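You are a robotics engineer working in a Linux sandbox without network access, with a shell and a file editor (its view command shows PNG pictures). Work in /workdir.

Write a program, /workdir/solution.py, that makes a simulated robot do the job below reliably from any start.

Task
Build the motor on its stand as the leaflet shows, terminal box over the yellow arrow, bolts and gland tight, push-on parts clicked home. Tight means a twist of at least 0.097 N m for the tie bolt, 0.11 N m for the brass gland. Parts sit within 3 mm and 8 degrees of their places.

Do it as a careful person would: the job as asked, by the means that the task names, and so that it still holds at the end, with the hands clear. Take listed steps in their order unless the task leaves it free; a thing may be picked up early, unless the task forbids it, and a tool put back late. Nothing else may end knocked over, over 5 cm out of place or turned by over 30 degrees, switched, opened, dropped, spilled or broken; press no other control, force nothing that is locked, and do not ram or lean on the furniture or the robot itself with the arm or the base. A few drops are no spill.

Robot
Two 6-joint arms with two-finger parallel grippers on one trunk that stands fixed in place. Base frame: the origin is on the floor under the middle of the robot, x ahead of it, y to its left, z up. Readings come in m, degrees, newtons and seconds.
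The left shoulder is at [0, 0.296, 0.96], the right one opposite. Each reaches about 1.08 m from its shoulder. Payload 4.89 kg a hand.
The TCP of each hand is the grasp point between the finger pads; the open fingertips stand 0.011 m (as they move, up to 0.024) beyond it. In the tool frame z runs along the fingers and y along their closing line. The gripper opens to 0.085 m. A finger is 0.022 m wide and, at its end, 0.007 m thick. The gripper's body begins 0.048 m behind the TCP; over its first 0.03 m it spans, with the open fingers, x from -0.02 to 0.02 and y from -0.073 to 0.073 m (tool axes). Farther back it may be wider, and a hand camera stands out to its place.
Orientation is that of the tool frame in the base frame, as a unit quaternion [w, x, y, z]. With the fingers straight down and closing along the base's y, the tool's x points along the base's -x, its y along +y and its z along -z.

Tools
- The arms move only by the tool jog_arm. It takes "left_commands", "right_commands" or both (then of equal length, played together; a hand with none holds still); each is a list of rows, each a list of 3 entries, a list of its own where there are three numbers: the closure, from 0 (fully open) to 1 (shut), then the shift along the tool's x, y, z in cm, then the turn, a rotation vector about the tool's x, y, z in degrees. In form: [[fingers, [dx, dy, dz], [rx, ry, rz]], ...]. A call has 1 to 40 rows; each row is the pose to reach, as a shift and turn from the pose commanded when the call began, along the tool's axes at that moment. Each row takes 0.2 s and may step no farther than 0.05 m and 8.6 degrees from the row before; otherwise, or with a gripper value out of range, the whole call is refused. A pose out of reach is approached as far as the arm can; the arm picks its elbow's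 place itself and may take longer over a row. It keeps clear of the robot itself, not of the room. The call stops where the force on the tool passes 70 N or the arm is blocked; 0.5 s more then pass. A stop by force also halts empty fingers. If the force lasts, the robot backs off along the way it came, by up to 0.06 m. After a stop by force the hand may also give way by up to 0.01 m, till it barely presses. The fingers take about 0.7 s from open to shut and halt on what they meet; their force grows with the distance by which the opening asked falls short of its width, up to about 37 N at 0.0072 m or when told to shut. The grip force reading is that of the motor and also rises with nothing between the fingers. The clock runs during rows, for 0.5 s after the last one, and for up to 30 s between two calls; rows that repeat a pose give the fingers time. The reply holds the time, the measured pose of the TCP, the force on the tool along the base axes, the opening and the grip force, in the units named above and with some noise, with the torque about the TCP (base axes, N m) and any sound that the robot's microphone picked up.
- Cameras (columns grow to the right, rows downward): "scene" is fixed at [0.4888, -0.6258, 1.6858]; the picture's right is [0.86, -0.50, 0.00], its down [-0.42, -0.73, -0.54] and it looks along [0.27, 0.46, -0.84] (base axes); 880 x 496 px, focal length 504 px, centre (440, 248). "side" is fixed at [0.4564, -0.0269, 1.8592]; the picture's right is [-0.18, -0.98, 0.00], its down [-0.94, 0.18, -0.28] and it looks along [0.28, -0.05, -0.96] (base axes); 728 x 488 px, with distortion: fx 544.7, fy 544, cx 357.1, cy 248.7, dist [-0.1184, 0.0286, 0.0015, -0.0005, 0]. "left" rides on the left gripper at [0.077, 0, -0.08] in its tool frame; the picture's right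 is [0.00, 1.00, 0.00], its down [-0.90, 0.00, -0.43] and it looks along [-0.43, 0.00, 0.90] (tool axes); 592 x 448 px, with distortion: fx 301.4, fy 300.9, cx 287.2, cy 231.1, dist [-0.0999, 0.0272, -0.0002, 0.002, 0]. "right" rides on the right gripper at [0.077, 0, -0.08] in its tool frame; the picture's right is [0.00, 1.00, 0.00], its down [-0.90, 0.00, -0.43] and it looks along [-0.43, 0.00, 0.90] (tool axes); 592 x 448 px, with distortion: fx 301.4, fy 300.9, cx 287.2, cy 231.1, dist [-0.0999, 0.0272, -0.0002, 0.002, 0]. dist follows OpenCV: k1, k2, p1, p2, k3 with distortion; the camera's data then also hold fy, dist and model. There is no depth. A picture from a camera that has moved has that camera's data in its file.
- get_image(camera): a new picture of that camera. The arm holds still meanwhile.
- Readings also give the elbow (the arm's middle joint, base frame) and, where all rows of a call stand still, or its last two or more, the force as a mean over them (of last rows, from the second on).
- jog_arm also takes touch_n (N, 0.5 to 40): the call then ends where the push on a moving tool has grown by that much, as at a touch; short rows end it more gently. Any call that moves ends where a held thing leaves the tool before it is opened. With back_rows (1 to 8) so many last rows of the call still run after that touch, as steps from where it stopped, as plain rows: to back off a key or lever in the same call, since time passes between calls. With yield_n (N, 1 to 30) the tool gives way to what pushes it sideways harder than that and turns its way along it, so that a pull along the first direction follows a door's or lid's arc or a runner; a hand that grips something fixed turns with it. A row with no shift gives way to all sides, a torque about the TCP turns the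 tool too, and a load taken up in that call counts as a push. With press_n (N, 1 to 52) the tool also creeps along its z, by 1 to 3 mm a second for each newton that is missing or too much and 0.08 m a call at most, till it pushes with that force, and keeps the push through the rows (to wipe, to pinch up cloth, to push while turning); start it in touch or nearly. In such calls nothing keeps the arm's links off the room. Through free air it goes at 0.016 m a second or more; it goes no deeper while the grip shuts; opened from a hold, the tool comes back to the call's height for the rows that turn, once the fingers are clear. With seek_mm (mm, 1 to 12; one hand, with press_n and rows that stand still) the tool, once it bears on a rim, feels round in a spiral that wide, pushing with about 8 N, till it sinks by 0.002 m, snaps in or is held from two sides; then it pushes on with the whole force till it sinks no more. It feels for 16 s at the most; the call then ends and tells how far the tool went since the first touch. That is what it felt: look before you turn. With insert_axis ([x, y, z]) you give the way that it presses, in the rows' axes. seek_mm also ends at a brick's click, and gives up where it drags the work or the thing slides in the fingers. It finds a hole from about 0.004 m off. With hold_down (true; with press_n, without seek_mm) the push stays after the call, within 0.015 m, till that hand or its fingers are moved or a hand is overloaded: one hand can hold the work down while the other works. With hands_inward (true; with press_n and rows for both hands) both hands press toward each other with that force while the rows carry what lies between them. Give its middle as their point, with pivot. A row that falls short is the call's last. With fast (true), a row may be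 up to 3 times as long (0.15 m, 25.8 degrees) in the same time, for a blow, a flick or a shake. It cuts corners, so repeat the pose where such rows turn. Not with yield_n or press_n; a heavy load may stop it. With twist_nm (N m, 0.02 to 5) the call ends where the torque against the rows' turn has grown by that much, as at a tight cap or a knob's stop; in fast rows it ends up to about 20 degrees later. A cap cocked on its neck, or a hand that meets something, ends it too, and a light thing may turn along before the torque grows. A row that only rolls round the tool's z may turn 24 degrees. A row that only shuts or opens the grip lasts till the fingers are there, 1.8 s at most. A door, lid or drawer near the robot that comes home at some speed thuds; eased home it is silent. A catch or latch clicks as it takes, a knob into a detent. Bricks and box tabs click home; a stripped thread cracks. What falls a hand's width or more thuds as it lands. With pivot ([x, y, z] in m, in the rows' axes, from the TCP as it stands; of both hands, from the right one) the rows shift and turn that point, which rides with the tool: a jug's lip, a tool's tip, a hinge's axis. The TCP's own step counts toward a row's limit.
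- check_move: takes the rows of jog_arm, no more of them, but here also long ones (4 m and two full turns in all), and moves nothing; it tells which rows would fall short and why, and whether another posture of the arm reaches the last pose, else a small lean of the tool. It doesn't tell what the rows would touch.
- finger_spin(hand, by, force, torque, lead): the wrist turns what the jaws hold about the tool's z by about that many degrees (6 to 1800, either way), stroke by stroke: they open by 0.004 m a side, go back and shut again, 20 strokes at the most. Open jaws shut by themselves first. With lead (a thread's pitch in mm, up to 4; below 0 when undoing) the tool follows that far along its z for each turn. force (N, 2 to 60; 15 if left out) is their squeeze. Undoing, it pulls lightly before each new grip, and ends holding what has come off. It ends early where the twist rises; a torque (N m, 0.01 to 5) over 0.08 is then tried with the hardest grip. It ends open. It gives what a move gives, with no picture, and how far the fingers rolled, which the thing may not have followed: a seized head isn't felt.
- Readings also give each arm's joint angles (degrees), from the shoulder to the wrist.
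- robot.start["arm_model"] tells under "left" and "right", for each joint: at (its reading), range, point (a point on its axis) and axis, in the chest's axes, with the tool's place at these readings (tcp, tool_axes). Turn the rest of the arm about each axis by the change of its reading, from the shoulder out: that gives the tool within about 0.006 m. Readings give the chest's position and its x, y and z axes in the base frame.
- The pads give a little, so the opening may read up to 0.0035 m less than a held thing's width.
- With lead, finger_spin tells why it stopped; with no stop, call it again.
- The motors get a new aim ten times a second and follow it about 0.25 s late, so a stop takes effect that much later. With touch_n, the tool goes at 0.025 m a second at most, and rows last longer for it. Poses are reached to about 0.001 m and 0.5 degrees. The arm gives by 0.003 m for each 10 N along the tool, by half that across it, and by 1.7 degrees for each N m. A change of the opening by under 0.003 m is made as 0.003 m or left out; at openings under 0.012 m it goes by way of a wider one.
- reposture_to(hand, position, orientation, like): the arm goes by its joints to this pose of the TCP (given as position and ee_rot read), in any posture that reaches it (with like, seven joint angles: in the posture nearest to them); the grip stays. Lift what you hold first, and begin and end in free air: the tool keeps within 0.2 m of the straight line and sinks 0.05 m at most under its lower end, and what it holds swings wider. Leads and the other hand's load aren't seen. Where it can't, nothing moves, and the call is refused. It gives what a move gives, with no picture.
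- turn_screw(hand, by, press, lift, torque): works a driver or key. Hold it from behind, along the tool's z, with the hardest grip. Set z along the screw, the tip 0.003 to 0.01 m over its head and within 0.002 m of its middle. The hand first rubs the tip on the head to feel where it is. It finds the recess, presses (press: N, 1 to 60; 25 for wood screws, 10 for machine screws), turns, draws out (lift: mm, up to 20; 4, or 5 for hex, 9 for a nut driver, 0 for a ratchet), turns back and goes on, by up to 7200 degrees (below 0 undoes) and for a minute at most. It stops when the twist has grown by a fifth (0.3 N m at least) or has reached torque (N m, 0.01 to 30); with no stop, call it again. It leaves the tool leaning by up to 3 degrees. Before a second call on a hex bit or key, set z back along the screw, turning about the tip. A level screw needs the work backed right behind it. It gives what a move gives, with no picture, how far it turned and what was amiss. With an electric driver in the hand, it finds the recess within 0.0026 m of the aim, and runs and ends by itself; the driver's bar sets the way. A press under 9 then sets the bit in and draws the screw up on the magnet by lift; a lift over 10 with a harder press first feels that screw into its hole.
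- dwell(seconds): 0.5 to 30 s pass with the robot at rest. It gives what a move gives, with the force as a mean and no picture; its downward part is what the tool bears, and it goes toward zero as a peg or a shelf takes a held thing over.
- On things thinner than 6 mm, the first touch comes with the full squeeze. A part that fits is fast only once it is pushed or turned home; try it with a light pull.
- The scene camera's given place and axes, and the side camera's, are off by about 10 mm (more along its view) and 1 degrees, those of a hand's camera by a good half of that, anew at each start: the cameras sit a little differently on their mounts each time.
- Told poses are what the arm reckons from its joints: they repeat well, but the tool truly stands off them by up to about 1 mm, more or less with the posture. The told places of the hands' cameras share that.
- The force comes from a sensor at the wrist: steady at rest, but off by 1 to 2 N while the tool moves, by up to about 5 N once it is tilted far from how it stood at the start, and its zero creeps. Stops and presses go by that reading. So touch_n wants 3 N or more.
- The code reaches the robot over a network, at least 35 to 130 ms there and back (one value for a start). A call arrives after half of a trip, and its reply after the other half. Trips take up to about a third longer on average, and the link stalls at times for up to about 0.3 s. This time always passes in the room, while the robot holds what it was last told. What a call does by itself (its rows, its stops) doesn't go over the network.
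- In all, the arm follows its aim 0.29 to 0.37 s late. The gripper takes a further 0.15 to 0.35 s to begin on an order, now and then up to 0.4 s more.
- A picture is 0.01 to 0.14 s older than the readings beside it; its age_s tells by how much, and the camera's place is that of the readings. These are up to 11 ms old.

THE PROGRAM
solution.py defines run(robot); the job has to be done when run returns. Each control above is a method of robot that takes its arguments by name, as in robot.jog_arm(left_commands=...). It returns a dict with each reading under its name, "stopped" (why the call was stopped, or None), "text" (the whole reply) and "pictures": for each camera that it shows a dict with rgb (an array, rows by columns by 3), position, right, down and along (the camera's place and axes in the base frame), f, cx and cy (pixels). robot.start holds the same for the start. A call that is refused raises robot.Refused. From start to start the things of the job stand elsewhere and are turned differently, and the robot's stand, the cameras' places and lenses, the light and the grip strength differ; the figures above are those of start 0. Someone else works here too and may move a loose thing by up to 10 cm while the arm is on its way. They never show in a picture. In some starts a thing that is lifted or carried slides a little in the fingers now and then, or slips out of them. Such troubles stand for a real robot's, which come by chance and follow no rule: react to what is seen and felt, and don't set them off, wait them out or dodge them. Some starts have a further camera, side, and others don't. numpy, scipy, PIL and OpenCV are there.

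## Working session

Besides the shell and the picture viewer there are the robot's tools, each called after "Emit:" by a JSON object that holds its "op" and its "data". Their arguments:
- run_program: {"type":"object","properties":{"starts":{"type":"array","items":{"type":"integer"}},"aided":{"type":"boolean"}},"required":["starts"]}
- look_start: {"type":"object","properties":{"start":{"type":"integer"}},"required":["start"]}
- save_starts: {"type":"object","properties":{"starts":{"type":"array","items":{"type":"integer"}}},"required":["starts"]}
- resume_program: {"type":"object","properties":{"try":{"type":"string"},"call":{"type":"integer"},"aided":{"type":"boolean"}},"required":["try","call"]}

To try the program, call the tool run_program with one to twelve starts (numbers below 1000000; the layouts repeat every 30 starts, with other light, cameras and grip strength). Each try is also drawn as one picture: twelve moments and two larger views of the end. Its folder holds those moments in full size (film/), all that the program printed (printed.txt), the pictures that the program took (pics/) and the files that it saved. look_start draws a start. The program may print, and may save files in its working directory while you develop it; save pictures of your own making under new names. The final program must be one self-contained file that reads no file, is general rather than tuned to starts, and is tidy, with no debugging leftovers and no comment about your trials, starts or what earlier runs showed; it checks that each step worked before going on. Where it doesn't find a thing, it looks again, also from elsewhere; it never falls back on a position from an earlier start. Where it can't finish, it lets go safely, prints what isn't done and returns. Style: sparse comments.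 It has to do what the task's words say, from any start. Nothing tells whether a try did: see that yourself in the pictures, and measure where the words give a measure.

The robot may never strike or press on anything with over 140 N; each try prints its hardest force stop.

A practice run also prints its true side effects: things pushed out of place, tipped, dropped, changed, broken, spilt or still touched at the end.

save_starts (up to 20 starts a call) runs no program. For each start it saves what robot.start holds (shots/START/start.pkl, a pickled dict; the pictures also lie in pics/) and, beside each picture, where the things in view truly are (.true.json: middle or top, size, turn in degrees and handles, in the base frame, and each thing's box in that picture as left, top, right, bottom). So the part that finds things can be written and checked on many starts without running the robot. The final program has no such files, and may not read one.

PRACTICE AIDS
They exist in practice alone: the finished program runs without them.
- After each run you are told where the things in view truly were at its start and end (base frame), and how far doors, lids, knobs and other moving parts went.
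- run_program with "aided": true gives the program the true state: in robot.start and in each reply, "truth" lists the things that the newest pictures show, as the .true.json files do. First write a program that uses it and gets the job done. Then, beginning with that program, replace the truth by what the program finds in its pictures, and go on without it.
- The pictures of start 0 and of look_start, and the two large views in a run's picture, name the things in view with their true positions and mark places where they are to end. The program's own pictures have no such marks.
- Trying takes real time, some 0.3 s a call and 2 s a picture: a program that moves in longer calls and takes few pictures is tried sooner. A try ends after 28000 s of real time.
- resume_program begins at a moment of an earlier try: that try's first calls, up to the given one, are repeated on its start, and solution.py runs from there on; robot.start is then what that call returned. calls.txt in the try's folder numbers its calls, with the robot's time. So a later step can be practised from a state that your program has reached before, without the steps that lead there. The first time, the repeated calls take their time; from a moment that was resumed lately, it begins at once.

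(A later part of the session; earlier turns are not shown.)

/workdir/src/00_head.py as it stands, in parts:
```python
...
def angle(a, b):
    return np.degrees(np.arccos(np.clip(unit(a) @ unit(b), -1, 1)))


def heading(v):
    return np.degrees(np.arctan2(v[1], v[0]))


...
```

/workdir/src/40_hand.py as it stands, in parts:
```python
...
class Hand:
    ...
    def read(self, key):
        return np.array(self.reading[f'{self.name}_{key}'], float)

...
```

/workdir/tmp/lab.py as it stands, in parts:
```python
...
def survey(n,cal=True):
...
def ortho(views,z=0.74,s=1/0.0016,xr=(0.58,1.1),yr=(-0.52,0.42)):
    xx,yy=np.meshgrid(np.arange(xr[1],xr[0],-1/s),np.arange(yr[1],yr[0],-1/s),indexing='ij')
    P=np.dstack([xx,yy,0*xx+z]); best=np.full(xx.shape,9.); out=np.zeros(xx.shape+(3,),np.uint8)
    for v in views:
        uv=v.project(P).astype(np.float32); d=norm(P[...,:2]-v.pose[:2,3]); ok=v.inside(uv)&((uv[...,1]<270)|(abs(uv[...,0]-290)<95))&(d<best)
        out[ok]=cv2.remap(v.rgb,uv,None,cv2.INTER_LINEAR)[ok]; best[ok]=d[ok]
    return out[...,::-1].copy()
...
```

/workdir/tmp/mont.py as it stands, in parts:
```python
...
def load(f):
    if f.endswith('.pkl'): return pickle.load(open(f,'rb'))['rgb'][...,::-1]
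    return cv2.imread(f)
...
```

```bash
cd /workdir && cat src/30_vision.py src/35_calib.py src/40_hand.py
```

```text
# ---------------------------------------------------------------- the hand

MOUNT = frame((0.0769, 0, -0.08), turn(Y, -25.45) @ np.c_[Y, -X, Z])
SIDEWAYS = frame(rotation=np.c_[Y, Z, X])


def tip_depth(opening):
    """How far the fingertips stand beyond the TCP."""
    return (np.sqrt(57.15 ** 2 - (opening / MM / 2 - 4.9) ** 2) - 31.9) * MM


def hand_shape(opening, cache={}):
    """Outlines in the tool's (y, z), raised along its x: its pose is tool @ SIDEWAYS."""
    width = round(opening / MM, 1)
    if width not in cache:
        y, z = width / 2, tip_depth(opening) / MM
        finger = [(rectangle(y, y + 7, z - 37, z), 11), (rectangle(y + 7, y + 12.5, z - 37, z - 6.5), 8),
                  ([(y + 1, z - 37), (6, -72), (20, -76), (y + 14, z - 37)], 19),
                  ([(y + 10, z - 37), (y / 4 + 46, 1.3 * z - 104), (y / 4 + 60, 1.3 * z - 102), (y + 30, z - 43)], 15)]
        solids = []
        for corners, half in finger:
            corners = np.array(corners, float)
            solids += [Prism(corners, -half, half, edges=''), Prism(corners[::-1] * (-1, 1), -half, half, edges='')]
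        solids += [Prism([(-42, -100), (42, -100), (42, -78), (22, -48), (-22, -48), (-42, -78)], -20, 20, edges=''),
                   Prism(rectangle(-34, 34, -190, -99), -38, 38, edges=''),
                   Prism(rectangle(-16, 16, -122, -82), -58, -30, edges=''),
                   Prism(rectangle(-17, 17, -118, -80), 62, 101, edges='')]
        cache[width] = Shape(solids, (), 6 * MM)
    return cache[width]


# ---------------------------------------------------------------- pictures

class View:
    """One picture of a hand's camera, placed by the tool's pose and the hand's present calibration."""

    def __init__(self, picture, hand):
        self.rgb, self.hand, self.opening = picture['rgb'], hand, hand.opening
        self.focal = np.array([picture['f'], picture.get('fy', picture['f'])])
        self.centre = np.array([picture['cx'], picture['cy']])
        self.dist = np.array(picture.get('dist', np.zeros(5)), float)
        axes = Rotation.from_matrix(np.c_[picture['right'], picture['down'], picture['along']]).as_matrix()
        self.tool, self.ground = frame(hand.pose[:3, 3], axes @ MOUNT[:3, :3].T), None
        smooth = cv2.GaussianBlur(np.sqrt(self.rgb.astype(np.float32) + 6) * 20, (0, 0), 0.6)
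        gx, gy = (cv2.Scharr(smooth, -1, *d, scale=1 / 32) for d in ((1, 0), (0, 1)))
        self.tensor = np.dstack([(gx * gx).mean(2), (gx * gy).mean(2), (gy * gy).mean(2)])

    @property
    def pose(self):
        return self.tool @ self.hand.mount

    def project(self, points):
        local = carry(inverse(self.pose), points)
        depth = np.maximum(local[..., 2], 1e-3)
        x, y = np.clip(local[..., 0] / depth, -3, 3), np.clip(local[..., 1] / depth, -3, 3)
        k1, k2, p1, p2, _ = self.dist
        r2 = x * x + y * y
        scale = 1 + r2 * (k1 + k2 * r2)
        bent = x * scale + 2 * p1 * x * y + p2 * (r2 + 2 * x * x), y * scale + p1 * (r2 + 2 * y * y) + 2 * p2 * x * y
        return np.stack(bent, -1) * self.focal + self.centre

    def directions(self, pixels):
        """Rays in the camera's own axes, with z = 1."""
        seen = ((np.asarray(pixels, float) - self.centre) / self.focal).reshape(-1, 1, 2)
        flat = cv2.undistortPoints(seen, np.eye(3), self.dist).reshape(-1, 2)
        return np.c_[flat, np.ones(len(flat))]

    def on_level(self, pixels, z):
        rays, eye = self.directions(pixels) @ self.pose[:3, :3].T, self.pose[:3, 3]
        return eye + rays * ((z - eye[2]) / np.minimum(rays[:, 2], -1e-3))[:, None]

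    def inside(self, pixels, margin=3):
        size = np.array(self.rgb.shape[1::-1])
        return ((pixels > margin) & (pixels < size - 1 - margin)).all(-1)

    def sees(self, points, others=()):
        """Which points are in the picture, hidden neither by the fingers nor by others: (shape, pose) each."""
        eye = self.pose[:3, 3]
        seen = self.inside(self.project(points))
        back = inverse(self.tool @ SIDEWAYS)
        for solid in hand_shape(self.opening).solids[:8]:
            seen &= ~solid.hides(carry(back, eye), carry(back, points))
        for shape, pose in others:
            way, offset = points - eye, carry(pose, shape.middle) - eye
            share = np.clip(way @ offset / (way * way).sum(1), 0, 1)
            near = seen & (norm(way * share[:, None] - offset) < shape.reach)
            if near.any():
                back = inverse(pose)
                seen[near] = ~shape.hides(carry(back, eye), carry(back, points[near]))
        return seen

    def sample(self, image, pixels, mode=cv2.INTER_LINEAR):
        flat = pixels.astype(np.float32).reshape(-1, 2)
        padded = np.pad(flat, ((0, -len(flat) % 1024 + 1024), (0, 0))).reshape(-1, 1024, 2)
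        values = cv2.remap(image, padded, None, mode)
        return values.reshape(-1, *image.shape[2:])[:len(flat)].reshape(*pixels.shape[:-1], *image.shape[2:])

    def edge_strength(self, pixels, normals):
        """Contrast across a line, less the contrast along it."""
        xx, xy, yy = np.moveaxis(self.sample(self.tensor, pixels), -1, 0)
        across = xx * normals[..., 0] ** 2 + 2 * xy * normals[..., 0] * normals[..., 1] + yy * normals[..., 1] ** 2
        along = xx + yy - across
        return np.maximum(np.sqrt(np.maximum(across, 0)) - 0.7 * np.sqrt(np.maximum(along, 0)), 0)


def edge_marks(shape, pose, view, others=()):
    """Visible edge points: place, pixel, normal in the picture, pixels per metre along that normal, weight."""
    eye = carry(inverse(pose), view.pose[:3, 3])
    marks = np.vstack(shape.edges(eye))
    marks = marks[~shape.hides(eye, marks[:, :3])]
    marks = marks[view.sees(carry(pose, marks[:, :3]), others)]
    points = carry(pose, marks[:, :3])
    pixels = view.project(points)
    slopes = np.stack([view.project(points + 1e-4 * axis) - pixels for axis in (X, Y, Z)], -1) / 1e-4
    along = np.einsum('nij,nj->ni', slopes, marks[:, 3:] @ pose[:3, :3].T)
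    normals = unit(along[:, ::-1] * (1, -1))
    return points, pixels, normals, np.einsum('nij,ni->nj', slopes, normals), np.minimum(norm(along) * MM, 2)


def fit(shape, pose, views, spread, others=(), search=True, axes=np.eye(3)):
    """Lays a shape's edges on the pictures. spread: how far the pose may be off along the axes (mm) and about them
    (degrees). Returns the pose, the share of edges met and their whole length in pixels."""
    spread = np.maximum(np.array(spread, float) * np.repeat([MM, np.pi / 180], 3), 1e-7)
    random, moved, met = np.random.default_rng(0), np.zeros(6), 0.0
    for scale in ((1, 0.4, 0.15) if search else ()) + (0, 0, 0):
        pivot = carry(pose, shape.middle)
        marks = [edge_marks(shape, pose, view, others) for view in views]
        points, _, _, slopes, weights = (np.concatenate(column) for column in zip(*marks))
        if weights.sum() < 8:
            return pose, 0.0, 0.0
        rows = np.c_[slopes @ axes, np.cross(points - pivot, slopes) @ axes]
        span = int(np.clip(np.percentile(norm(rows * spread), 90) * scale * 1.5 + 3, 3, 45))
        offsets = np.arange(-span, span + 0.1, 0.5)
        strength = np.vstack([view.edge_strength(pixels[:, None] + offsets[:, None] * normals[:, None], normals[:, None])
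                              for view, (_, pixels, normals, _, _) in zip(views, marks)])
        if scale:
            step = best_step(rows, strength, weights, spread * scale, random)
        else:
            step, met = settle_step(rows, strength, weights, offsets, spread, moved)
        pose, moved = nudged(pose, np.r_[axes @ step[:3], axes @ step[3:]], pivot), moved + step
    return pose, met, weights.sum()


def best_step(rows, strength, weights, spread, random):
    keep = slice(None, None, len(rows) // 400 + 1)
    rows, strength, weights = rows[keep], strength[keep], weights[keep]
    merit, size = strength / (strength + 6), strength.shape[1]
    blurs = {}

    def scores(steps, blur):
        if blur not in blurs:
            blurs[blur] = cv2.GaussianBlur(merit, (8 * blur + 1, 1), blur).ravel()
        index = np.clip((2 * steps @ rows.T + size / 2).astype(int), 0, size - 1)
        return blurs[blur][index + size * np.arange(len(rows))] @ weights

    steps = np.vstack([np.zeros(6), random.uniform(-1, 1, (900, 6)) * spread])
    for width, blur in ((0.15, 1 + size // 30), (0.07, 1 + size // 60), (0.03, 1)):
        best = steps[np.argsort(-scores(steps, blur))[:12]]
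        steps = np.vstack([best, np.repeat(best, 35, 0) + random.normal(size=(420, 6)) * width * spread])
    return steps[np.argmax(scores(steps, 1))]


def edge_peaks(strength, offsets):
    """Offset and height of the best edge near each mark."""
    inner = strength[:, 1:-1]
    peaks = (inner >= strength[:, :-2]) & (inner > strength[:, 2:])
    index = np.argmax(peaks * np.sqrt(inner) * np.exp(-offsets[1:-1] ** 2 / 6), 1)
    every = np.arange(len(index))
    a, b, c = (strength[every, index + k] for k in range(3))
    found = peaks[every, index]
    return (offsets[index + 1] + 0.25 * (a - c) / np.minimum(a - 2 * b + c, -1e-6)) * found, b * found


def settle_step(rows, strength, weights, offsets, spread, moved):
    errors, height = edge_peaks(strength, offsets)
    step = np.zeros(6)
    for _ in range(4):
        trust = weights * height / (height + 6) / (1 + ((errors - rows @ step) / 0.7) ** 2) * 0.2
        step = np.linalg.solve((rows.T * trust) @ rows + np.diag(spread ** -2), (rows.T * trust) @ errors - moved / spread ** 2)
    return step, np.average((np.abs(errors - rows @ step) < 1.2) & (height > 2.5), weights=weights)



# ---------------------------------------------------------------- where a hand's camera truly sits

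def matched_rays(views):
    """Pairs of rays to the same spot: both views' numbers and both rays."""
    sift, features, pairs = cv2.SIFT_create(contrastThreshold=0.012, enable_precise_upscale=True), [], []
    for view in views:
        keys, words = sift.detectAndCompute(cv2.cvtColor(view.rgb, cv2.COLOR_RGB2GRAY), None)
        pixels = np.array([key.pt for key in keys])
        features.append((pixels, view.directions(pixels), np.sqrt(words / words.sum(1, keepdims=True))))
    for (i, a), (j, b) in itertools.combinations(enumerate(features), 2):
        for best, second in cv2.BFMatcher().knnMatch(a[2], b[2], k=2):
            if best.distance < 0.8 * second.distance and norm(a[0][best.queryIdx] - b[0][best.trainIdx]) > 4:
                pairs.append((i, j, a[1][best.queryIdx], b[1][best.trainIdx]))
    return [np.array(column) for column in zip(*pairs)]


def finger_edges(opening):
    """Points and tangents on the clear edges of both fingertips, in the tool's frame."""
    y, z = opening / MM / 2, tip_depth(opening) / MM
    ends = [((11, 1.43, -36), (11, 1.43, -6)), ((11, 6.6, -36), (11, 6.6, -6)), ((11, 2, -37.5), (11, 7, -37.5)),
            ((-11, 0.1, -34), (-11, 0.1, -5)), ((-7, 0.1, 0), (7, 0.1, 0)), ((10, 1, -2.15), (10, 7, -2.15))]
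    edges = np.vstack([segment(np.add(a, (0, y, z)), np.add(b, (0, y, z))) for a, b in ends])
    return np.vstack([edges, edges * (1, -1, 1, 1, -1, 1)])


def calibrate(hand, views):
    """Sets hand.mount so that matched rays meet and the fingers lie where the pictures show them."""
    i, j, a, b = matched_rays(views)
    tools, edges = np.array([view.tool for view in views]), finger_edges(views[0].opening)
    spread = np.repeat([6 * MM, 0.012], 3)

    def place(step):
        hand.mount = MOUNT @ nudged(np.eye(4), step, np.zeros(3))

    def ray_gaps(step, keep):
        place(step)
        one, two = (tools @ hand.mount)[i[keep]], (tools @ hand.mount)[j[keep]]
        base = one[:, :3, 3] - two[:, :3, 3]
        ray, other = np.einsum('nij,nj->ni', one[:, :3, :3], a[keep]), np.einsum('nij,nj->ni', two[:, :3, :3], b[keep])
        slopes = [np.einsum('nij,ni->nj', camera[:, :3, :2], np.cross(base, r)) for camera, r in ((one, other), (two, ray))]
        return views[0].focal[0] * (ray * np.cross(base, other)).sum(1) / norm(np.hstack(slopes))

    def fingers(step, along=0.0):
        place(step)
        return views[0].project(carry(views[0].tool, edges[:, :3] + along * edges[:, 3:]))

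    def finger_strength(step, span):
        offsets, pixels = np.arange(-span, span + 0.1, 0.5), fingers(step)
        normals = unit((fingers(step, 1e-4) - pixels)[:, ::-1] * (1, -1))
        probes = pixels[:, None] + offsets[:, None] * normals[:, None]
        return pixels, normals, offsets, np.median([view.edge_strength(probes, normals[:, None]) for view in views], 0)

    def solve(gaps, step, scale):
        return least_squares(lambda s: np.r_[gaps(s), 0.3 * s / spread], step, loss='cauchy', f_scale=scale, x_scale=MM).x

    step = np.zeros(6)
    for gate, scale in ((15, 3), (5, 1), (2, 0.4)):
        keep = np.abs(ray_gaps(step, slice(None))) < gate
        step = solve(lambda s: ray_gaps(s, keep), step, scale)
    for reach, span in ((12, 60), (4, 20), (1, 6)):
        pixels, normals, _, strength = finger_strength(step, span)
        rows = np.array([((fingers(step + 1e-4 * axis) - pixels) * normals).sum(1) / 1e-4 for axis in np.eye(6)]).T
        step += best_step(rows, strength, np.ones(len(rows)), np.repeat([reach * MM, 0], 3), np.random.default_rng(0))
    for _ in range(2):
        pixels, normals, offsets, strength = finger_strength(step, 3)
        errors, height = edge_peaks(strength, offsets)
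        trust = 2 * height / (height + 6)
        step = solve(lambda s: np.r_[ray_gaps(s, keep), trust * (((fingers(s) - pixels) * normals).sum(1) - errors)], step, 0.4)
    place(step)
    return keep.sum(), np.median(np.abs(errors)), np.median(np.abs(ray_gaps(step, keep)))


# ---------------------------------------------------------------- one arm

OPENINGS = (0, 0.0087, 0.0173, 0.0304, 0.0344, 0.0424, 0.0644, 0.0851)
CLOSURES = (1, 0.9, 0.8, 0.65, 0.6, 0.5, 0.25, 0)
WIDE = OPENINGS[-1]
DOWN = np.diag([-1.0, 1, -1])
STEP, SWING = 0.04, 7.0
ROLL_LIMIT = 168


def eased(count):
    """Shares of the way for each row of a move that starts and ends gently."""
    speeds = np.r_[0.3, 0.7, np.ones(max(count - 2, 0)), 0.7, 0.3]
    return np.cumsum(speeds) / speeds.sum()


def leg(a, b, step=STEP):
    distance, degrees = apart(a, b)
    return [between(a, b, share) for share in eased(int(np.ceil(max(distance / step, degrees / SWING))))]


class Hand:
    def __init__(self, robot, name):
        self.robot, self.name, self.reading = robot, name, robot.start
        self.side = 1 if name == 'left' else -1
        self.closure, self.mount, self.colours = 0.0, MOUNT, None
        model = robot.start['arm_model'][name]
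        points, across = np.array(model['point']), unit(model['axis'][1])
        tcp, along = np.array(model['tcp']), unit(model['tool_axes'][2])
        self.length = (tcp - points[5]) @ along
        wrist = tcp - self.length * along
        self.upper, self.fore, self.link = (norm(np.cross(a - b, across)) for a, b in (
            (points[3], points[1]), (points[4], points[3]), (wrist, points[4])))
        self.offset = (wrist - points[0]) @ across
        self.shoulder = points[0] @ np.array(robot.start['chest axes']) + robot.start['chest position']

    def read(self, key):
        return np.array(self.reading[f'{self.name}_{key}'], float)

    @property
    def pose(self):
        return frame(self.read('position'), Rotation.from_quat(np.roll(self.read('ee_rot'), -1)).as_matrix())

    @property
    def opening(self):
        return min(max(float(self.read('opening')), 0.0), WIDE)

    def posture(self, poses):
        """For tool poses: the reach to spare, the wrist's roll, and points on the wrist's and forearm's axes."""
        along, wrist = poses[..., :3, 2], poses[..., :3, 3] - self.length * poses[..., :3, 2]
        way = wrist - self.shoulder
        bearing = np.arctan2(way[..., 1], way[..., 0]) - np.arcsin(np.clip(self.offset / norm(way[..., :2]), -1, 1))
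        across = np.stack([-np.sin(bearing), np.cos(bearing), 0 * bearing], -1)
        out = unit(np.cross(along, across))
        joint = wrist - self.link * out
        end = joint - self.offset * across
        span = norm(end - self.shoulder)
        roll = np.degrees(np.arctan2((poses[..., :3, 1] * out).sum(-1), -(poses[..., :3, 0] * out).sum(-1)))
        back = unit(self.shoulder - end)
        bend = np.arccos(np.clip((self.fore ** 2 + span ** 2 - self.upper ** 2) / (2 * self.fore * span), -1, 1))[..., None]
        forearm = np.cos(bend) * back + np.sin(bend) * np.cross(across, back)
        limbs = np.stack([wrist, joint, (joint + end) / 2, end, end + 0.1 * forearm, end + 0.2 * forearm], -2)
        return self.upper + self.fore - span, roll, limbs

    def jog(self, poses, opening=None, **options):
        """Runs through the poses, a row each. Returns why the arm stopped, if it did."""
        if opening is not None:
            self.closure = float(np.interp(opening, OPENINGS, CLOSURES))
        poses = list(poses)
        while poses:
            back, rows = inverse(self.pose), []
            while poses and len(rows) < 40:
                step = back @ poses[0]
                spin = np.degrees(rotvec(step[:3, :3]))
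                if rows and norm(spin) > 120:
                    break
                rows.append([self.closure, (100 * step[:3, 3]).tolist(), spin.tolist()])
                poses.pop(0)
            self.reading = self.robot.jog_arm(**{f'{self.name}_commands': rows}, **options)
            if self.reading['stopped']:
                return self.reading['stopped']
        return None

    def set_fingers(self, opening):
        self.jog([self.pose], opening)

    def look(self):
        return View(self.robot.get_image(camera=self.name)['pictures'][self.name], self)

    def arc(self, a, b):
        """Poses from a to b that turn about the vertical the way the wrist can, drawn in where out of reach."""
        shortest = wrapped(heading(b[:3, 1]) - heading(a[:3, 1]))
        for swing in (shortest, shortest - np.copysign(360, shortest)):
            level = frame(b[:3, 3], turn(Z, -swing) @ b[:3, :3])
            distance, degrees = apart(a, level)
            shares = eased(int(np.ceil(max(distance / STEP, np.hypot(degrees, swing) / SWING))))
            poses = np.array([between(a, level, share) @ np.eye(4) for share in shares])
            for pose, share in zip(poses, shares):
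                pose[:3, :3] = turn(Z, share * swing) @ pose[:3, :3]
            if np.abs(np.diff(self.posture(np.r_[[a], poses])[1])).max() < 90:
                break
        return poses
```

```bash
cd /workdir && cat src/50_find.py dev/survey.py tmp/lab.py tmp/f1.py
```

```text
# ---------------------------------------------------------------- finding things

BENCH = 0.725
CELL = 2 * MM
CORNER = np.array([0.4, -0.8])
GRID = np.stack(np.meshgrid(np.arange(0.4, 1.3, CELL), np.arange(-0.8, 0.9, CELL), indexing='ij'), -1)
HIDDEN = 255


def cell_of(points, size=CELL, cells=GRID.shape[:2]):
    index = np.rint((points[..., :2] - CORNER) / size).astype(int)
    return np.clip(index[..., 0], 0, cells[0] - 1), np.clip(index[..., 1], 0, cells[1] - 1)


def disc(radius):
    return cv2.getStructuringElement(cv2.MORPH_ELLIPSE, (2 * round(radius) + 1,) * 2)


def colour_table(views):
    """Log-likelihood of each paint for each colour code of one camera; its last column is that of the best paint."""
    rgb = np.vstack([view.rgb[::4, ::4].reshape(-1, 3) for view in views]).astype(float)
    bench = np.median(rgb[(rgb[:, 1] > 1.07 * rgb[:, 0]) & (rgb[:, 1] > 1.02 * rgb[:, 2])], 0) + 8

    def tones(rgb):
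        red, green, blue = np.log((rgb + 8) / bench).T
        return np.c_[(red + green + blue) / 3, red - green, blue - green]

    seen, columns = tones(np.indices((64, 64, 64)).reshape(3, -1).T * 4 + 1.5), []
    for light, red, blue, *spread in PAINTS.values():
        shown = np.minimum(np.exp(np.array([[red, 0, blue]]) + light - (red + blue) / 3) * bench - 8, 255)
        columns.append(-4 * np.log1p((((seen - tones(shown)) / spread) ** 2).sum(1) / 5) - np.log(spread).sum())
    plain = np.max([columns[PAINT_NAMES.index(name)] for name in ('white', 'grey', 'dark')], 0)
    columns[PAINT_NAMES.index('steel')] = np.maximum(columns[PAINT_NAMES.index('steel')], plain - 1)
    return np.array(columns + [np.max(columns, 0)], np.float32).T.copy()


def colour_codes(view, pixels):
    return (view.sample(view.rgb, pixels) // 4) @ np.array([4096, 64, 1])


def draw_ground(view, things, bench_outline=None):
    """Notes in the view which paint each pixel should show, going by the things known so far."""
    ground = np.full(view.rgb.shape[:2], 0 if bench_outline is None else HIDDEN, np.uint8)
    eye, ahead = view.pose[:3, 3], view.pose[:3, 2]

    def fill(points, value):
        points = points[(points - eye) @ ahead > 0.01]
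        if len(points) > 2:
            cv2.fillConvexPoly(ground, cv2.convexHull(np.rint(view.project(points)).astype(np.int32)), value)

    if bench_outline is not None:
        pixels = np.dstack(np.meshgrid(*(np.arange(0, size, 4) + 1.5 for size in ground.shape[::-1]))).reshape(-1, 2)
        on = bench_outline[cell_of(view.on_level(pixels, BENCH))].reshape(-(-ground.shape[0] // 4), -1)
        ground[cv2.resize(on.astype(np.uint8), ground.shape[::-1], interpolation=cv2.INTER_NEAREST) > 0] = 0
    solids = [(carry(pose, solid.hull), solid.paint) for shape, pose in things for solid in shape.solids]
    for hull, paint in sorted(solids, key=lambda solid: solid[0][:, 2].max()):
        fill(hull, PAINT_NAMES.index(paint) if paint in ('grey', 'iron') else HIDDEN)
    for solid in hand_shape(view.opening).solids[:8]:
        fill(carry(view.tool @ SIDEWAYS, solid.hull), HIDDEN)
    ground[cv2.dilate(ground, disc(1)) != cv2.erode(ground, disc(1))] = HIDDEN
    view.ground = ground


def evidence(view, points, paints):
    """How much better those paints explain the picture at these points than the known ground does, and where that is seen."""
    pixels, table = view.project(points), view.hand.colours
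    ground, codes = view.sample(view.ground, pixels, cv2.INTER_NEAREST), colour_codes(view, pixels)
    seen = view.inside(pixels) & (ground != HIDDEN)
    gain = table[codes, paints] - np.maximum(table[codes, ground * seen], table[codes, -1] - 2.5)
    return np.clip(gain / 2, -1, 1) * seen, seen


def survey_level(views, z, paint, stride=2):
    """Mean evidence for a paint over the level z."""
    points = np.dstack([GRID[::stride, ::stride], np.full(GRID[::stride, ::stride].shape[:2], z)])
    total, count = np.zeros((2, *points.shape[:2]), np.float32)
    for view in views:
        near = norm(points[..., :2] - view.pose[:2, 3]) < 1.4 * (view.pose[2, 3] - BENCH)
        gain, seen = evidence(view, points[near], paint)
        total[near] += gain
        count[near] += seen
    return total / (count + 0.5)


def bench_map(views):
    """The bench top's outline, and what stands at its back: the leaflet and bins."""
    green, count = np.zeros((2, *GRID.shape[:2]), np.float32)
    points = np.dstack([GRID, np.full(GRID.shape[:2], BENCH)])
    for view in views:
        draw_ground(view, [])
        near = norm(GRID - view.pose[:2, 3]) < 0.65
        pixels = view.project(points[near])
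        seen = view.inside(pixels) & (view.sample(view.ground, pixels, cv2.INTER_NEAREST) == 0)
        fits = view.hand.colours[colour_codes(view, pixels)]
        green[near] += seen & (fits[:, 0] == fits[:, -1])
        count[near] += seen
    bare = cv2.morphologyEx((green > 0.3 * count).astype(np.uint8), cv2.MORPH_OPEN, disc(3))
    _, labels, stats, _ = cv2.connectedComponentsWithStats(bare)
    top = labels == 1 + np.argmax(stats[1:, cv2.CC_STAT_AREA])
    outline = cv2.fillConvexPoly(np.zeros_like(bare), cv2.convexHull(cv2.findNonZero(top.astype(np.uint8))), 1)
    covered = (outline & ~top).astype(np.uint8)
    covered[GRID[..., 0] > 1.2] |= 1 - outline[GRID[..., 0] > 1.2]
    _, labels = cv2.connectedComponents(cv2.morphologyEx(covered, cv2.MORPH_OPEN, disc(25)))
    backdrop = np.isin(labels, labels[(GRID[..., 0] > 1.2) & (labels > 0)]).astype(np.uint8)
    return outline > 0, cv2.dilate(backdrop, disc(11)) & covered > 0


def best_views(views, point, count):
    """The views that show the point nearest and most from above."""
    showing = [view for view in views if view.sees(point[None])[0] and view.inside(view.project(point), 8)]
    return sorted(showing, key=lambda view: norm((view.pose[:3, 3] - point) * (1.5, 1.5, 1)))[:count]


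def colour_scores(shape, pose, shifts, views, limit=70):
    """Mean evidence over the shape's visible surface, for each shift of the pose."""
    total = np.zeros(len(shifts))
    for view in views:
        eye = carry(inverse(pose), view.pose[:3, 3])
        facing = (unit(eye - shape.points) * shape.normals).sum(1)
        chosen = np.flatnonzero(facing > 0.15)
        chosen = chosen[::len(chosen) // limit + 1]
        chosen = chosen[~shape.hides(eye, shape.points[chosen])]
        gain, _ = evidence(view, carry(pose, shape.points[chosen]) + shifts[:, None], shape.paints[chosen])
        total += gain @ facing[chosen] / (facing[chosen].sum() + 1e-9)
    return total / max(len(views), 1)


def resting(shape, rotation, place, level):
    """The pose with its middle over the place and its lowest point on the level."""
    lowest = (shape.points @ rotation[2]).min()
    return frame((*(place[:2] - (rotation @ shape.middle)[:2]), level - lowest), rotation)


def rotations(kind):
    period = PERIODS.get(kind, 0)
    for rest in RESTS.get(kind, (UP,)):
        turns = (period if kind != 'gland' else 0) if abs(rest[2, 2]) > 0.9 else 360
        yield from (turn(Z, a) @ rest for a in range(0, max(turns, 1), 15))


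def likely_places(kind, views, allowed, count):
    """Peaks of the paint of the part's most telling solid, at its height in each way that the part may lie."""
    shape, places, chosen = SHAPES[kind], [], []
    core = shape.solids[CORES.get(kind, 0)]
    radius, bore = np.median(np.ptp(core.hull, axis=0)) / 2, getattr(core, 'bore', 0) * (kind == 'stator')
    rho = norm(np.indices((2 * int(1.5 * radius / (2 * CELL)) + 5,) * 2).T - int(1.5 * radius / (2 * CELL)) - 2) * 2 * CELL
    inner, outer = (rho <= radius) & (rho >= bore), rho > radius + 2 * CELL
    heights = {round((core.hull @ rest[2]).mean() - (shape.points @ rest[2]).min(), 2) for rest in RESTS.get(kind, (UP,))}
    for height in heights:
        level = survey_level(views, BENCH + height + 5 * MM, PAINT_NAMES.index(core.paint))
        level = cv2.filter2D(level, -1, inner / inner.sum()) - 0.6 * cv2.filter2D(np.maximum(level, 0), -1, outer / outer.sum())
        level[~allowed[::2, ::2]] = -9
        peaks = np.argwhere((level == cv2.dilate(level, disc(min(radius / (2 * CELL), 10)))) & (level > -0.5))
        places += [(level[i, j], GRID[2 * i, 2 * j]) for i, j in peaks]
    for _, place in sorted(places, key=first, reverse=True):
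        if all(norm(place - other) > 10 * MM for other in chosen):
            chosen.append(place)
    return chosen[:count], core.hull.mean(0)


def judged(shape, pose, views, spread, others):
    """Fits the pose. Returns its rating by edges and colours, the pose, and how much of its edges is seen."""
    pose, met, length = fit(shape, pose, views, spread, others)
    return met + 0.4 * colour_scores(shape, pose, np.zeros((1, 3)), views, 300)[0], pose, length


def likeliest(trials):
    """Of fits to the same views, the one that explains the most."""
    usual = np.mean([length for _, _, length in trials]) + 1
    return max(trials, key=lambda trial: (trial[0] - 0.75) * (1 + trial[2] / usual))[:2]


def find(kind, views, others, allowed, support):
    """The best pose of that kind of thing in the views, with its rating."""
    shape, trials = SHAPES[kind], []
    places, core = likely_places(kind, views, allowed, 5)
    steps = np.linspace(-1, 1, 7) * max(0.25 * shape.reach, 9 * MM)
    shifts = np.array([(x, y, 0) for x in steps for y in steps])
    slide = max(steps[1] - steps[0], 6 * MM) / MM
    spread = (slide, slide, 0, 0, 0, 15) if kind in LEVEL else (slide, slide, 5, 12, 12, 15)
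    for place in places:
        near, guesses, kept = best_views(views, np.r_[place, BENCH + 0.02], 4), [], []
        for rotation in rotations(kind) if near else ():
            pose = resting(shape, rotation, place + (rotation @ (shape.middle - core))[:2], support[cell_of(place)])
            scores = colour_scores(shape, pose, shifts, near)
            guesses.append((scores.max(), shifted(pose, shifts[scores.argmax()])))
        for score, pose in sorted(guesses, key=first, reverse=True):
            if score > -0.3 and all(apart(pose, other)[1] > 20 for other in kept):
                kept.append(pose)
        if kept:
            trials.append((max((judged(shape, pose, near, spread, others) for pose in kept[:2]), key=first), kept[2:8], near))
    if not trials:
        return 0, None
    best, rest, near = max(trials, key=lambda trial: trial[0][0])
    return likeliest([best] + [judged(shape, pose, near, spread, others) for pose in rest])


import pickle, os, time
def run(robot):
    out = {'start': {k: v for k, v in robot.start.items() if k != 'pictures'}, 'views': []}
    hands = [Hand(robot, n) for n in ('left', 'right')]
    def travel(hand, goal):
        a = hand.pose
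        r = hand.jog(list(hand.arc(a, goal)) + [goal])
        if r or apart(hand.pose, goal)[0] > 0.003: print(hand.name, r, apart(hand.pose, goal))
    def park(hand): travel(hand, frame((0.45, 0.62 * hand.side, 1.03), DOWN))
    park(hands[1])
    for hand in hands:
        for x, y, yaw, pitch in ((0.8, 0.54, -70, 0), (0.78, 0.4, 0, 0), (0.76, 0.12, -10, 0), (0.8, 0.02, 70, 0), (0.9, 0.12, 135, 12), (0.93, 0.4, 160, 15)):
            travel(hand, frame((x, y * hand.side, 1.03), turn(Y, -pitch) @ turn(Z, yaw * hand.side) @ DOWN))
            r = robot.get_image(camera=hand.name)
            out['views'].append((hand.name, r['pictures'][hand.name], {k: v for k, v in hand.reading.items() if k != 'pictures'}, r.get('truth')))
        if hand.name == 'left': park(hand)
    pickle.dump(out, open('survey.pkl', 'wb'))
import sys,glob,pickle,time,json,os
for f in sorted(glob.glob('/workdir/src/*.py')):
    if os.path.basename(f)<os.environ.get('UPTO','99'): exec(compile(open(f).read(),f,'exec'))
np.set_printoptions(precision=4,suppress=True,linewidth=160)
TZ=0.725
class H: pass
def oldview(run,name,cache={}):
    p=pickle.load(open(f'{run}/{name}.pkl','rb'))
    h=H(); x=pickle.load(open(run+'/cal.pk','rb'))[p['hand']]; h.eye=frame(x[:3],Rotation.from_rotvec(x[3:]).as_matrix()); h.name=p['hand']
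    return View(p,h,p['open'])
def overlay(view,items,scale=3,size=None,others=()):
    allp=[]
    for shape,pose in items:
        allp.append(edge_marks(shape,pose,view,others)[1])
    P=np.vstack(allp)
    if len(P)==0: return np.zeros((size or 50,size or 50,3),np.uint8)
    c=(P.min(0)+P.max(0))/2; h=(P.max(0)-P.min(0)).max()/2+8
    if size: scale=size/(2*h)
    n=int(round(2*h*scale)); M=np.array([[-scale,0,scale*(c[0]+h)],[0,-scale,scale*(c[1]+h)]])
    im=cv2.warpAffine(view.rgb[...,::-1].copy(),M,(n,n),flags=cv2.INTER_CUBIC)
    im=(255*(im/255.)**0.75).astype(np.uint8)
    for P,col in zip(allp,itertools.cycle([(0,0,255),(255,0,255),(0,255,255)])):
        for q in P@M[:,:2].T+M[:,2]: cv2.circle(im,(int(q[0]*8),int(q[1]*8)),7,col,-1,cv2.LINE_AA,3)
    return im
def sheet(ims,cols,out):
    h=max(i.shape[0] for i in ims);w=max(i.shape[1] for i in ims)
    ims=[np.pad(i,((0,h-i.shape[0]),(0,w-i.shape[1]),(0,0))) for i in ims]
    while len(ims)%cols: ims.append(np.zeros_like(ims[0]))
    cv2.imwrite(out,np.vstack([np.hstack(ims[i:i+cols]) for i in range(0,len(ims),cols)]))
def dims(shape,items,span=5):
    """per line: fitted outward, z, x, y offsets (mm)"""
    out=[]
    lines=list(shape.lines)
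    for li,line in enumerate(lines):
        c=(line[:,:3].min(0)+line[:,:3].max(0))/2
        A=[];E=[];W=[]
        for pose,view in items:
            eye=carry(inverse(pose),view.pose[:3,3])
            class S: pass
            s=S(); s.edges=lambda e:[line]; s.hides=shape.hides
            pts,pix,nor,sl,w=edge_marks(s,pose,view)
            if len(pts)<2: continue
            loc=carry(inverse(pose),pts); sl=sl@pose[:3,:3]
            idx=np.argmin(norm(loc[:,None]-line[None,:,:3]),1); t=line[idx,3:]
            outw=np.cross(t,Z)
            off=np.arange(-span,span+.1,0.5)
            e,h=edge_peaks(view.edge_strength(pix[:,None]+off[:,None]*nor[:,None],nor[:,None]),off*0.5); e=e*2
            A.append(np.c_[(sl*outw).sum(1),sl[:,2],sl[:,0],sl[:,1]]*MM);E.append(e);W.append(w*h/(h+6))
        if not A: continue
        A=np.vstack(A);E=np.concatenate(E);W=np.concatenate(W);x=np.zeros(4)
        for it in range(10):
            t=W/(1+((E-A@x)/0.7)**2); x=np.linalg.solve((A.T*t)@A+np.eye(4)*0.5,(A.T*t)@E)
        if abs(line[0,5])<0.5: print(f'  line {li} c={np.round(c/MM,1)} half={np.round((line[:,:2].max(0)-c[:2])/MM,1)} out {x[0]:+.2f} z {x[1]:+.2f} xy {x[2]:+.2f} {x[3]:+.2f} q {t.sum()/len(t):.2f}')
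def up(x,y,z,yaw=0): return frame((x,y,z),turn(Z,yaw))
class Bot: pass
def survey(n,cal=True):
    f=sorted(glob.glob(f'/workdir/runs/*_start{n}/survey.pkl'))[-1]
    d=pickle.load(open(f,'rb')); b=Bot(); b.start=d['start']
    hands={k:Hand(b,k) for k in('left','right')}; views=[]; truth={}
    for name,pic,reading,tr in d['views']:
        h=hands[name]; h.reading=reading; v=View(pic,h); views.append(v)
        for t in tr or []: truth[(t['name'],round(t['centre'][0],2),round(t['centre'][1],2))]=t
    c=f[:-4]+'.cal'
    for h in hands.values(): h.colours=colour_table([v for v in views if v.hand is h])
    if cal:
        if os.path.exists(c) and cal!='new':
            for k,m in pickle.load(open(c,'rb')).items(): hands[k].mount=m
        else:
            for h in hands.values():
                t=time.time(); k=calibrate(h,[v for v in views if v.hand is h]); e=inverse(MOUNT)@h.mount
                0 and print(n,h.name,k,(e[:3,3]/MM).round(1),np.degrees(rotvec(e[:3,:3])).round(2),round(time.time()-t,1))
            pickle.dump({k:h.mount for k,h in hands.items()},open(c,'wb'))
    return hands,views,list(truth.values())
STARTS=sorted({int(f.split('_start')[1].split('/')[0]) for f in glob.glob('/workdir/runs/*_start*/survey.pkl')})
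def ortho(views,z=0.74,s=1/0.0016,xr=(0.58,1.1),yr=(-0.52,0.42)):
    xx,yy=np.meshgrid(np.arange(xr[1],xr[0],-1/s),np.arange(yr[1],yr[0],-1/s),indexing='ij')
    P=np.dstack([xx,yy,0*xx+z]); best=np.full(xx.shape,9.); out=np.zeros(xx.shape+(3,),np.uint8)
    for v in views:
        uv=v.project(P).astype(np.float32); d=norm(P[...,:2]-v.pose[:2,3]); ok=v.inside(uv)&((uv[...,1]<270)|(abs(uv[...,0]-290)<95))&(d<best)
        out[ok]=cv2.remap(v.rgb,uv,None,cv2.INTER_LINEAR)[ok]; best[ok]=d[ok]
    return out[...,::-1].copy()
KIND={'motor flange':'flange','stator frame':'stator','rear shield':'shield','small rotor':'rotor','sealed bearing':'bearing','preload washer':'washer','shaft seal':'seal','motor capacitor':'capacitor','terminal block':'block','tie bolt':'bolt','brass gland':'gland','terminal box lid':'lid'}
exec(open('tmp/lab.py').read())
def centre(kind,pose):
    return carry(pose,np.array([-0.0205,-0.023,0.04]) if kind=='stator' else SHAPES[kind].middle)
def detect(n):
    hands,views,truth=survey(n); t0=time.time()
    outline,backdrop=bench_map(views); outline&=~backdrop
    found={}; support=np.full(GRID.shape[:2],BENCH); line=f'{n}:'
    allowed=cv2.erode(outline.astype(np.uint8),disc(2))>0
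    for kind in ('tray','stand','flange','cowl','stator','shield','fan','rotor','capacitor','block','lid','gland'):
        t=time.time(); things=[(SHAPES[k.split('#')[0]],p) for k,p in found.items()]
        for v in views: draw_ground(v,things,outline)
        r,p=find(kind,views,things,allowed,support)
        if p is None: line+=f' {kind} NONE'; continue
        found[kind]=p; T=[x for x in truth if KIND[x['name']]==kind]; e=''
        if T:
            d=norm(centre(kind,p)-T[0]['centre'])/MM; dt=angle(p[:3,2],Z)-T[0]['tilt']
            if d>3 or abs(dt)>5: e=f'[d{d:.0f} t{dt:.0f}]'
        line+=f' {kind[:4]} {r:.2f}{e}'
        if kind in('tray','stand'):
            line+=f'({heading(p[:3,0]):.0f})'
            pts=carry(inverse(p),np.dstack([GRID,0*support+BENCH+0.005])); support[SHAPES[kind].solids[0].distance(pts)<0]=BENCH+0.01
        if kind=='tray':
            for k,at in PEGS.items(): found[k.replace('second bearing','bearing#')]=p@frame(np.r_[at,22]*MM)
            for i,at in enumerate(RACK): found[f'bolt#{i}']=p@frame(np.r_[at,10]*MM)
    print(line,f'{time.time()-t0:.0f}s',flush=True)
    pickle.dump(found,open(f'tmp/found{n}.pk','wb'))
if __name__=='__main__':
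    import multiprocessing as mp
    cv2.setNumThreads(1)
    with mp.Pool(2) as P: P.map(detect,[int(a) for a in sys.argv[1:]] or STARTS,1)
```

```bash
cd /workdir && ls start0/pics pics tmp runs | head -120; python - <<'E'
import pickle,json
d=json.load(open('/workdir/shots/25/pics/000_scene.true.json')) if __import__('os').path.exists('/workdir/shots/25/pics/000_scene.true.json') else None
import glob
print(glob.glob('/workdir/shots/25/**',recursive=True))
if d:
    for t in (d if isinstance(d,list) else d.get('things',d)): print({k:v for k,v in t.items() if k!='box'})
E
```

```text
pics:

runs:
003_start0
004_start20
005_start13
006_start0
006_start1
007_start0
007_start1
007_start11
007_start16
007_start19
007_start22
007_start24
007_start25
007_start3
007_start6
007_start8
007_start9

start0/pics:
000_left.json
000_left.png
000_right.json
000_right.png
000_scene.json
000_scene.png
000_side.json
000_side.png

tmp:
a.png
b.png
cal.py
d1.py
d2.py
d3.py
d4.py
f1.py
f2.py
f3.py
found0.pk
found1.pk
found11.pk
found16.pk
found19.pk
found22.pk
found24.pk
found25.pk
found3.pk
found6.pk
found8.pk
found9.pk
g13
geo.py
k1.py
lab.py
m1.py
meas.py
mont.py
o0.png
o1.png
ortho.py
s1.py
s2.py
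s3.py
s4.py
sheet0.png
sheet1.png
sheet2.png
sheet3.png
['/workdir/shots/25/', '/workdir/shots/25/start.pkl', '/workdir/shots/25/pics', '/workdir/shots/25/pics/000_scene.png', '/workdir/shots/25/pics/000_left.json', '/workdir/shots/25/pics/000_left.png', '/workdir/shots/25/pics/000_side.true.json', '/workdir/shots/25/pics/000_scene.json', '/workdir/shots/25/pics/000_scene.true.json', '/workdir/shots/25/pics/000_right.true.json', '/workdir/shots/25/pics/000_right.png', '/workdir/shots/25/pics/000_left.true.json', '/workdir/shots/25/pics/000_side.json', '/workdir/shots/25/pics/000_right.json', '/workdir/shots/25/pics/000_side.png']
{'name': 'motor flange', 'centre': [0.682, 0.307, 0.735], 'size': [0.12, 0.12, 0.02], 'yaw': -93.0, 'tilt': 0, 'foot_top_z': [0.725, 0.745]}
{'name': 'stator frame', 'centre': [0.878, 0.306, 0.765], 'size': [0.146, 0.153, 0.08], 'yaw': 36.0, 'tilt': 0, 'foot_top_z': [0.725, 0.805]}
{'name': 'rear shield', 'centre': [0.711, 0.507, 0.738], 'size': [0.096, 0.096, 0.026], 'yaw': 77.0, 'tilt': 0, 'foot_top_z': [0.725, 0.751]}
{'name': 'small rotor', 'centre': [0.655, 0.063, 0.813], 'size': [0.044, 0.044, 0.175], 'yaw': 92.0, 'tilt': 0, 'foot_top_z': [0.725, 0.9]}
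{'name': 'sealed bearing', 'centre': [0.683, -0.074, 0.752], 'size': [0.032, 0.032, 0.01], 'yaw': -91.0, 'tilt': 0, 'foot_top_z': [0.747, 0.757]}
{'name': 'sealed bearing', 'centre': [0.682, -0.134, 0.752], 'size': [0.032, 0.032, 0.01], 'yaw': -91.0, 'tilt': 0, 'foot_top_z': [0.747, 0.757]}
{'name': 'preload washer', 'centre': [0.681, -0.194, 0.749], 'size': [0.03, 0.03, 0.004], 'yaw': -91.0, 'tilt': 0, 'foot_top_z': [0.747, 0.751]}
{'name': 'shaft seal', 'centre': [0.679, -0.249, 0.751], 'size': [0.022, 0.022, 0.008], 'yaw': -91.0, 'tilt': 0, 'foot_top_z': [0.747, 0.755]}
{'name': 'motor capacitor', 'centre': [0.757, 0.06, 0.763], 'size': [0.03, 0.03, 0.056], 'yaw': -77.0, 'tilt': 0, 'foot_top_z': [0.735, 0.791]}
{'name': 'terminal block', 'centre': [0.705, 0.004, 0.742], 'size': [0.032, 0.022, 0.034], 'yaw': -171.0, 'tilt': 0, 'foot_top_z': [0.725, 0.759]}
{'name': 'tie bolt', 'centre': [0.866, -0.158, 0.784], 'size': [0.015, 0.013, 0.099], 'yaw': -91.0, 'tilt': 0, 'foot_top_z': [0.735, 0.834]}
{'name': 'tie bolt', 'centre': [0.865, -0.206, 0.784], 'size': [0.015, 0.013, 0.099], 'yaw': -91.0, 'tilt': 0, 'foot_top_z': [0.735, 0.834]}
{'name': 'tie bolt', 'centre': [0.864, -0.254, 0.784], 'size': [0.015, 0.013, 0.099], 'yaw': -91.0, 'tilt': 0, 'foot_top_z': [0.735, 0.834]}
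{'name': 'tie bolt', 'centre': [0.863, -0.302, 0.784], 'size': [0.015, 0.013, 0.099], 'yaw': -91.0, 'tilt': 0, 'foot_top_z': [0.735, 0.834]}
{'name': 'brass gland', 'centre': [0.626, -0.134, 0.735], 'size': [0.023, 0.02, 0.031], 'yaw': 108.0, 'tilt': 90, 'foot_top_z': [0.725, 0.745]}
{'name': 'terminal box lid', 'centre': [0.706, 0.145, 0.736], 'size': [0.044, 0.036, 0.022], 'yaw': 176.0, 'tilt': 0, 'foot_top_z': [0.725, 0.747]}
```

Emit:
{"op": "look_start", "data": {"start": 25}}

```text
t: 0.0
left_position: [0.6825, 0.2648, 1.0576]
left_ee_rot: [0.0, 0.0, 1.0, 0.0]
left_force: [0.0, 0.0, 0.0]
left_wrist_torque: [0.0, 0.0, 0.0]
left_opening: 0.0851
left_grip_force: 0.0
left_joint angles: [1.9, 19.2, 0.0, 79.8, 99.0, 90.0, 1.9]
left_elbow: [0.2, 0.4081, 1.3611]
right_position: [0.3841, -0.6136, 1.0207]
right_ee_rot: [0.0, 0.0, 1.0, 0.0]
right_force: [0.0, 0.0, 0.0]
right_wrist_torque: [0.0, 0.0, 0.0]
right_opening: 0.0851
right_grip_force: 0.0
right_joint angles: [-51.6, -17.1, 0.0, 122.4, 105.3, 90.0, -51.6]
right_elbow: [-0.0118, -0.3182, 1.3661]
chest position: [0.0, 0.0001, 0.9599]
chest axes: [[1.0, -0.0002, 0.0], [0.0002, 1.0, 0.0], [0.0, 0.0, 1.0]]
pictures: runs/008_start25/pics/000_scene.png, runs/008_start25/pics/000_right.png, runs/008_start25/pics/000_left.png, runs/008_start25/pics/000_side.png
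```

View /workdir/runs/008_start25/pics/000_scene.png

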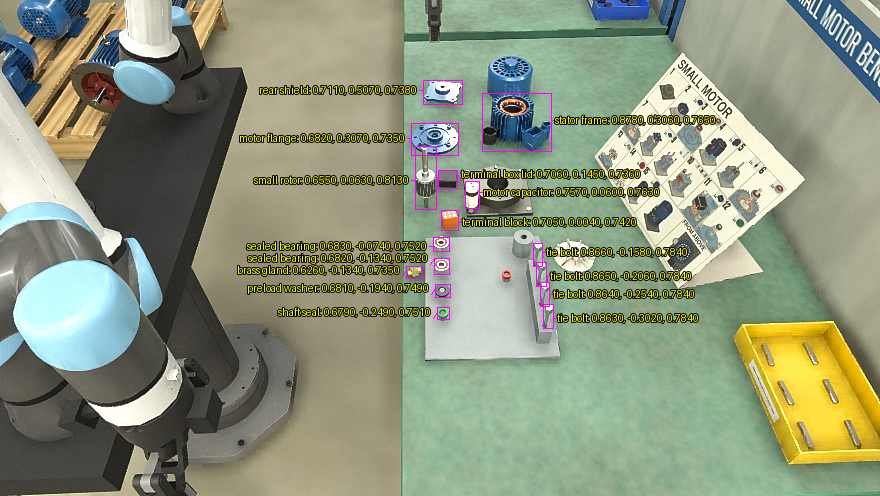

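```bash
cd /workdir && cat > tmp/o.py <<'E'
exec(open('tmp/lab.py').read())
hands,views,truth=survey(25)
cv2.imwrite('tmp/a.png',ortho(views,s=1/0.001,yr=(-0.45,0.62)))
f=pickle.load(open('tmp/found25.pk','rb'))
for k,p in f.items(): print(k,p[:3,3].round(4),round(heading(p[:3,0]),1),round(angle(p[:3,2],Z),1))
E
python tmp/o.py
```

```text
tray [ 0.7745 -0.19    0.725 ] -1.4 0.0
bearing [ 0.6834 -0.0757  0.747 ] -1.4 0.0
bearing# [ 0.6819 -0.1357  0.747 ] -1.4 0.0
washer [ 0.6804 -0.1957  0.747 ] -1.4 0.0
seal [ 0.679  -0.2506  0.747 ] -1.4 0.0
collar [ 0.8103 -0.1609  0.747 ] -1.4 0.0
bolt#0 [ 0.8664 -0.1578  0.735 ] -1.4 0.0
bolt#1 [ 0.8652 -0.2058  0.735 ] -1.4 0.0
bolt#2 [ 0.864  -0.2538  0.735 ] -1.4 0.0
bolt#3 [ 0.8628 -0.3018  0.735 ] -1.4 0.0
stand [0.8196 0.0999 0.725 ] -90.2 0.0
flange [0.6824 0.3077 0.725 ] 86.4 0.0
cowl [0.8969 0.5234 0.725 ] 0.0 0.0
stator [0.8799 0.3351 0.725 ] 35.9 0.0
shield [0.7107 0.5068 0.725 ] -13.1 0.0
fan [ 0.9634 -0.0987  0.724 ] -0.0 0.8
rotor [0.6544 0.0636 0.7247] 0.0 0.5
capacitor [0.7567 0.0602 0.7343] -0.0 0.6
block [0.7047 0.0043 0.7244] 9.4 0.3
lid [0.7062 0.1452 0.7239] -4.6 0.2
gland [ 0.6107 -0.1376  0.7352] 106.4 92.0
```

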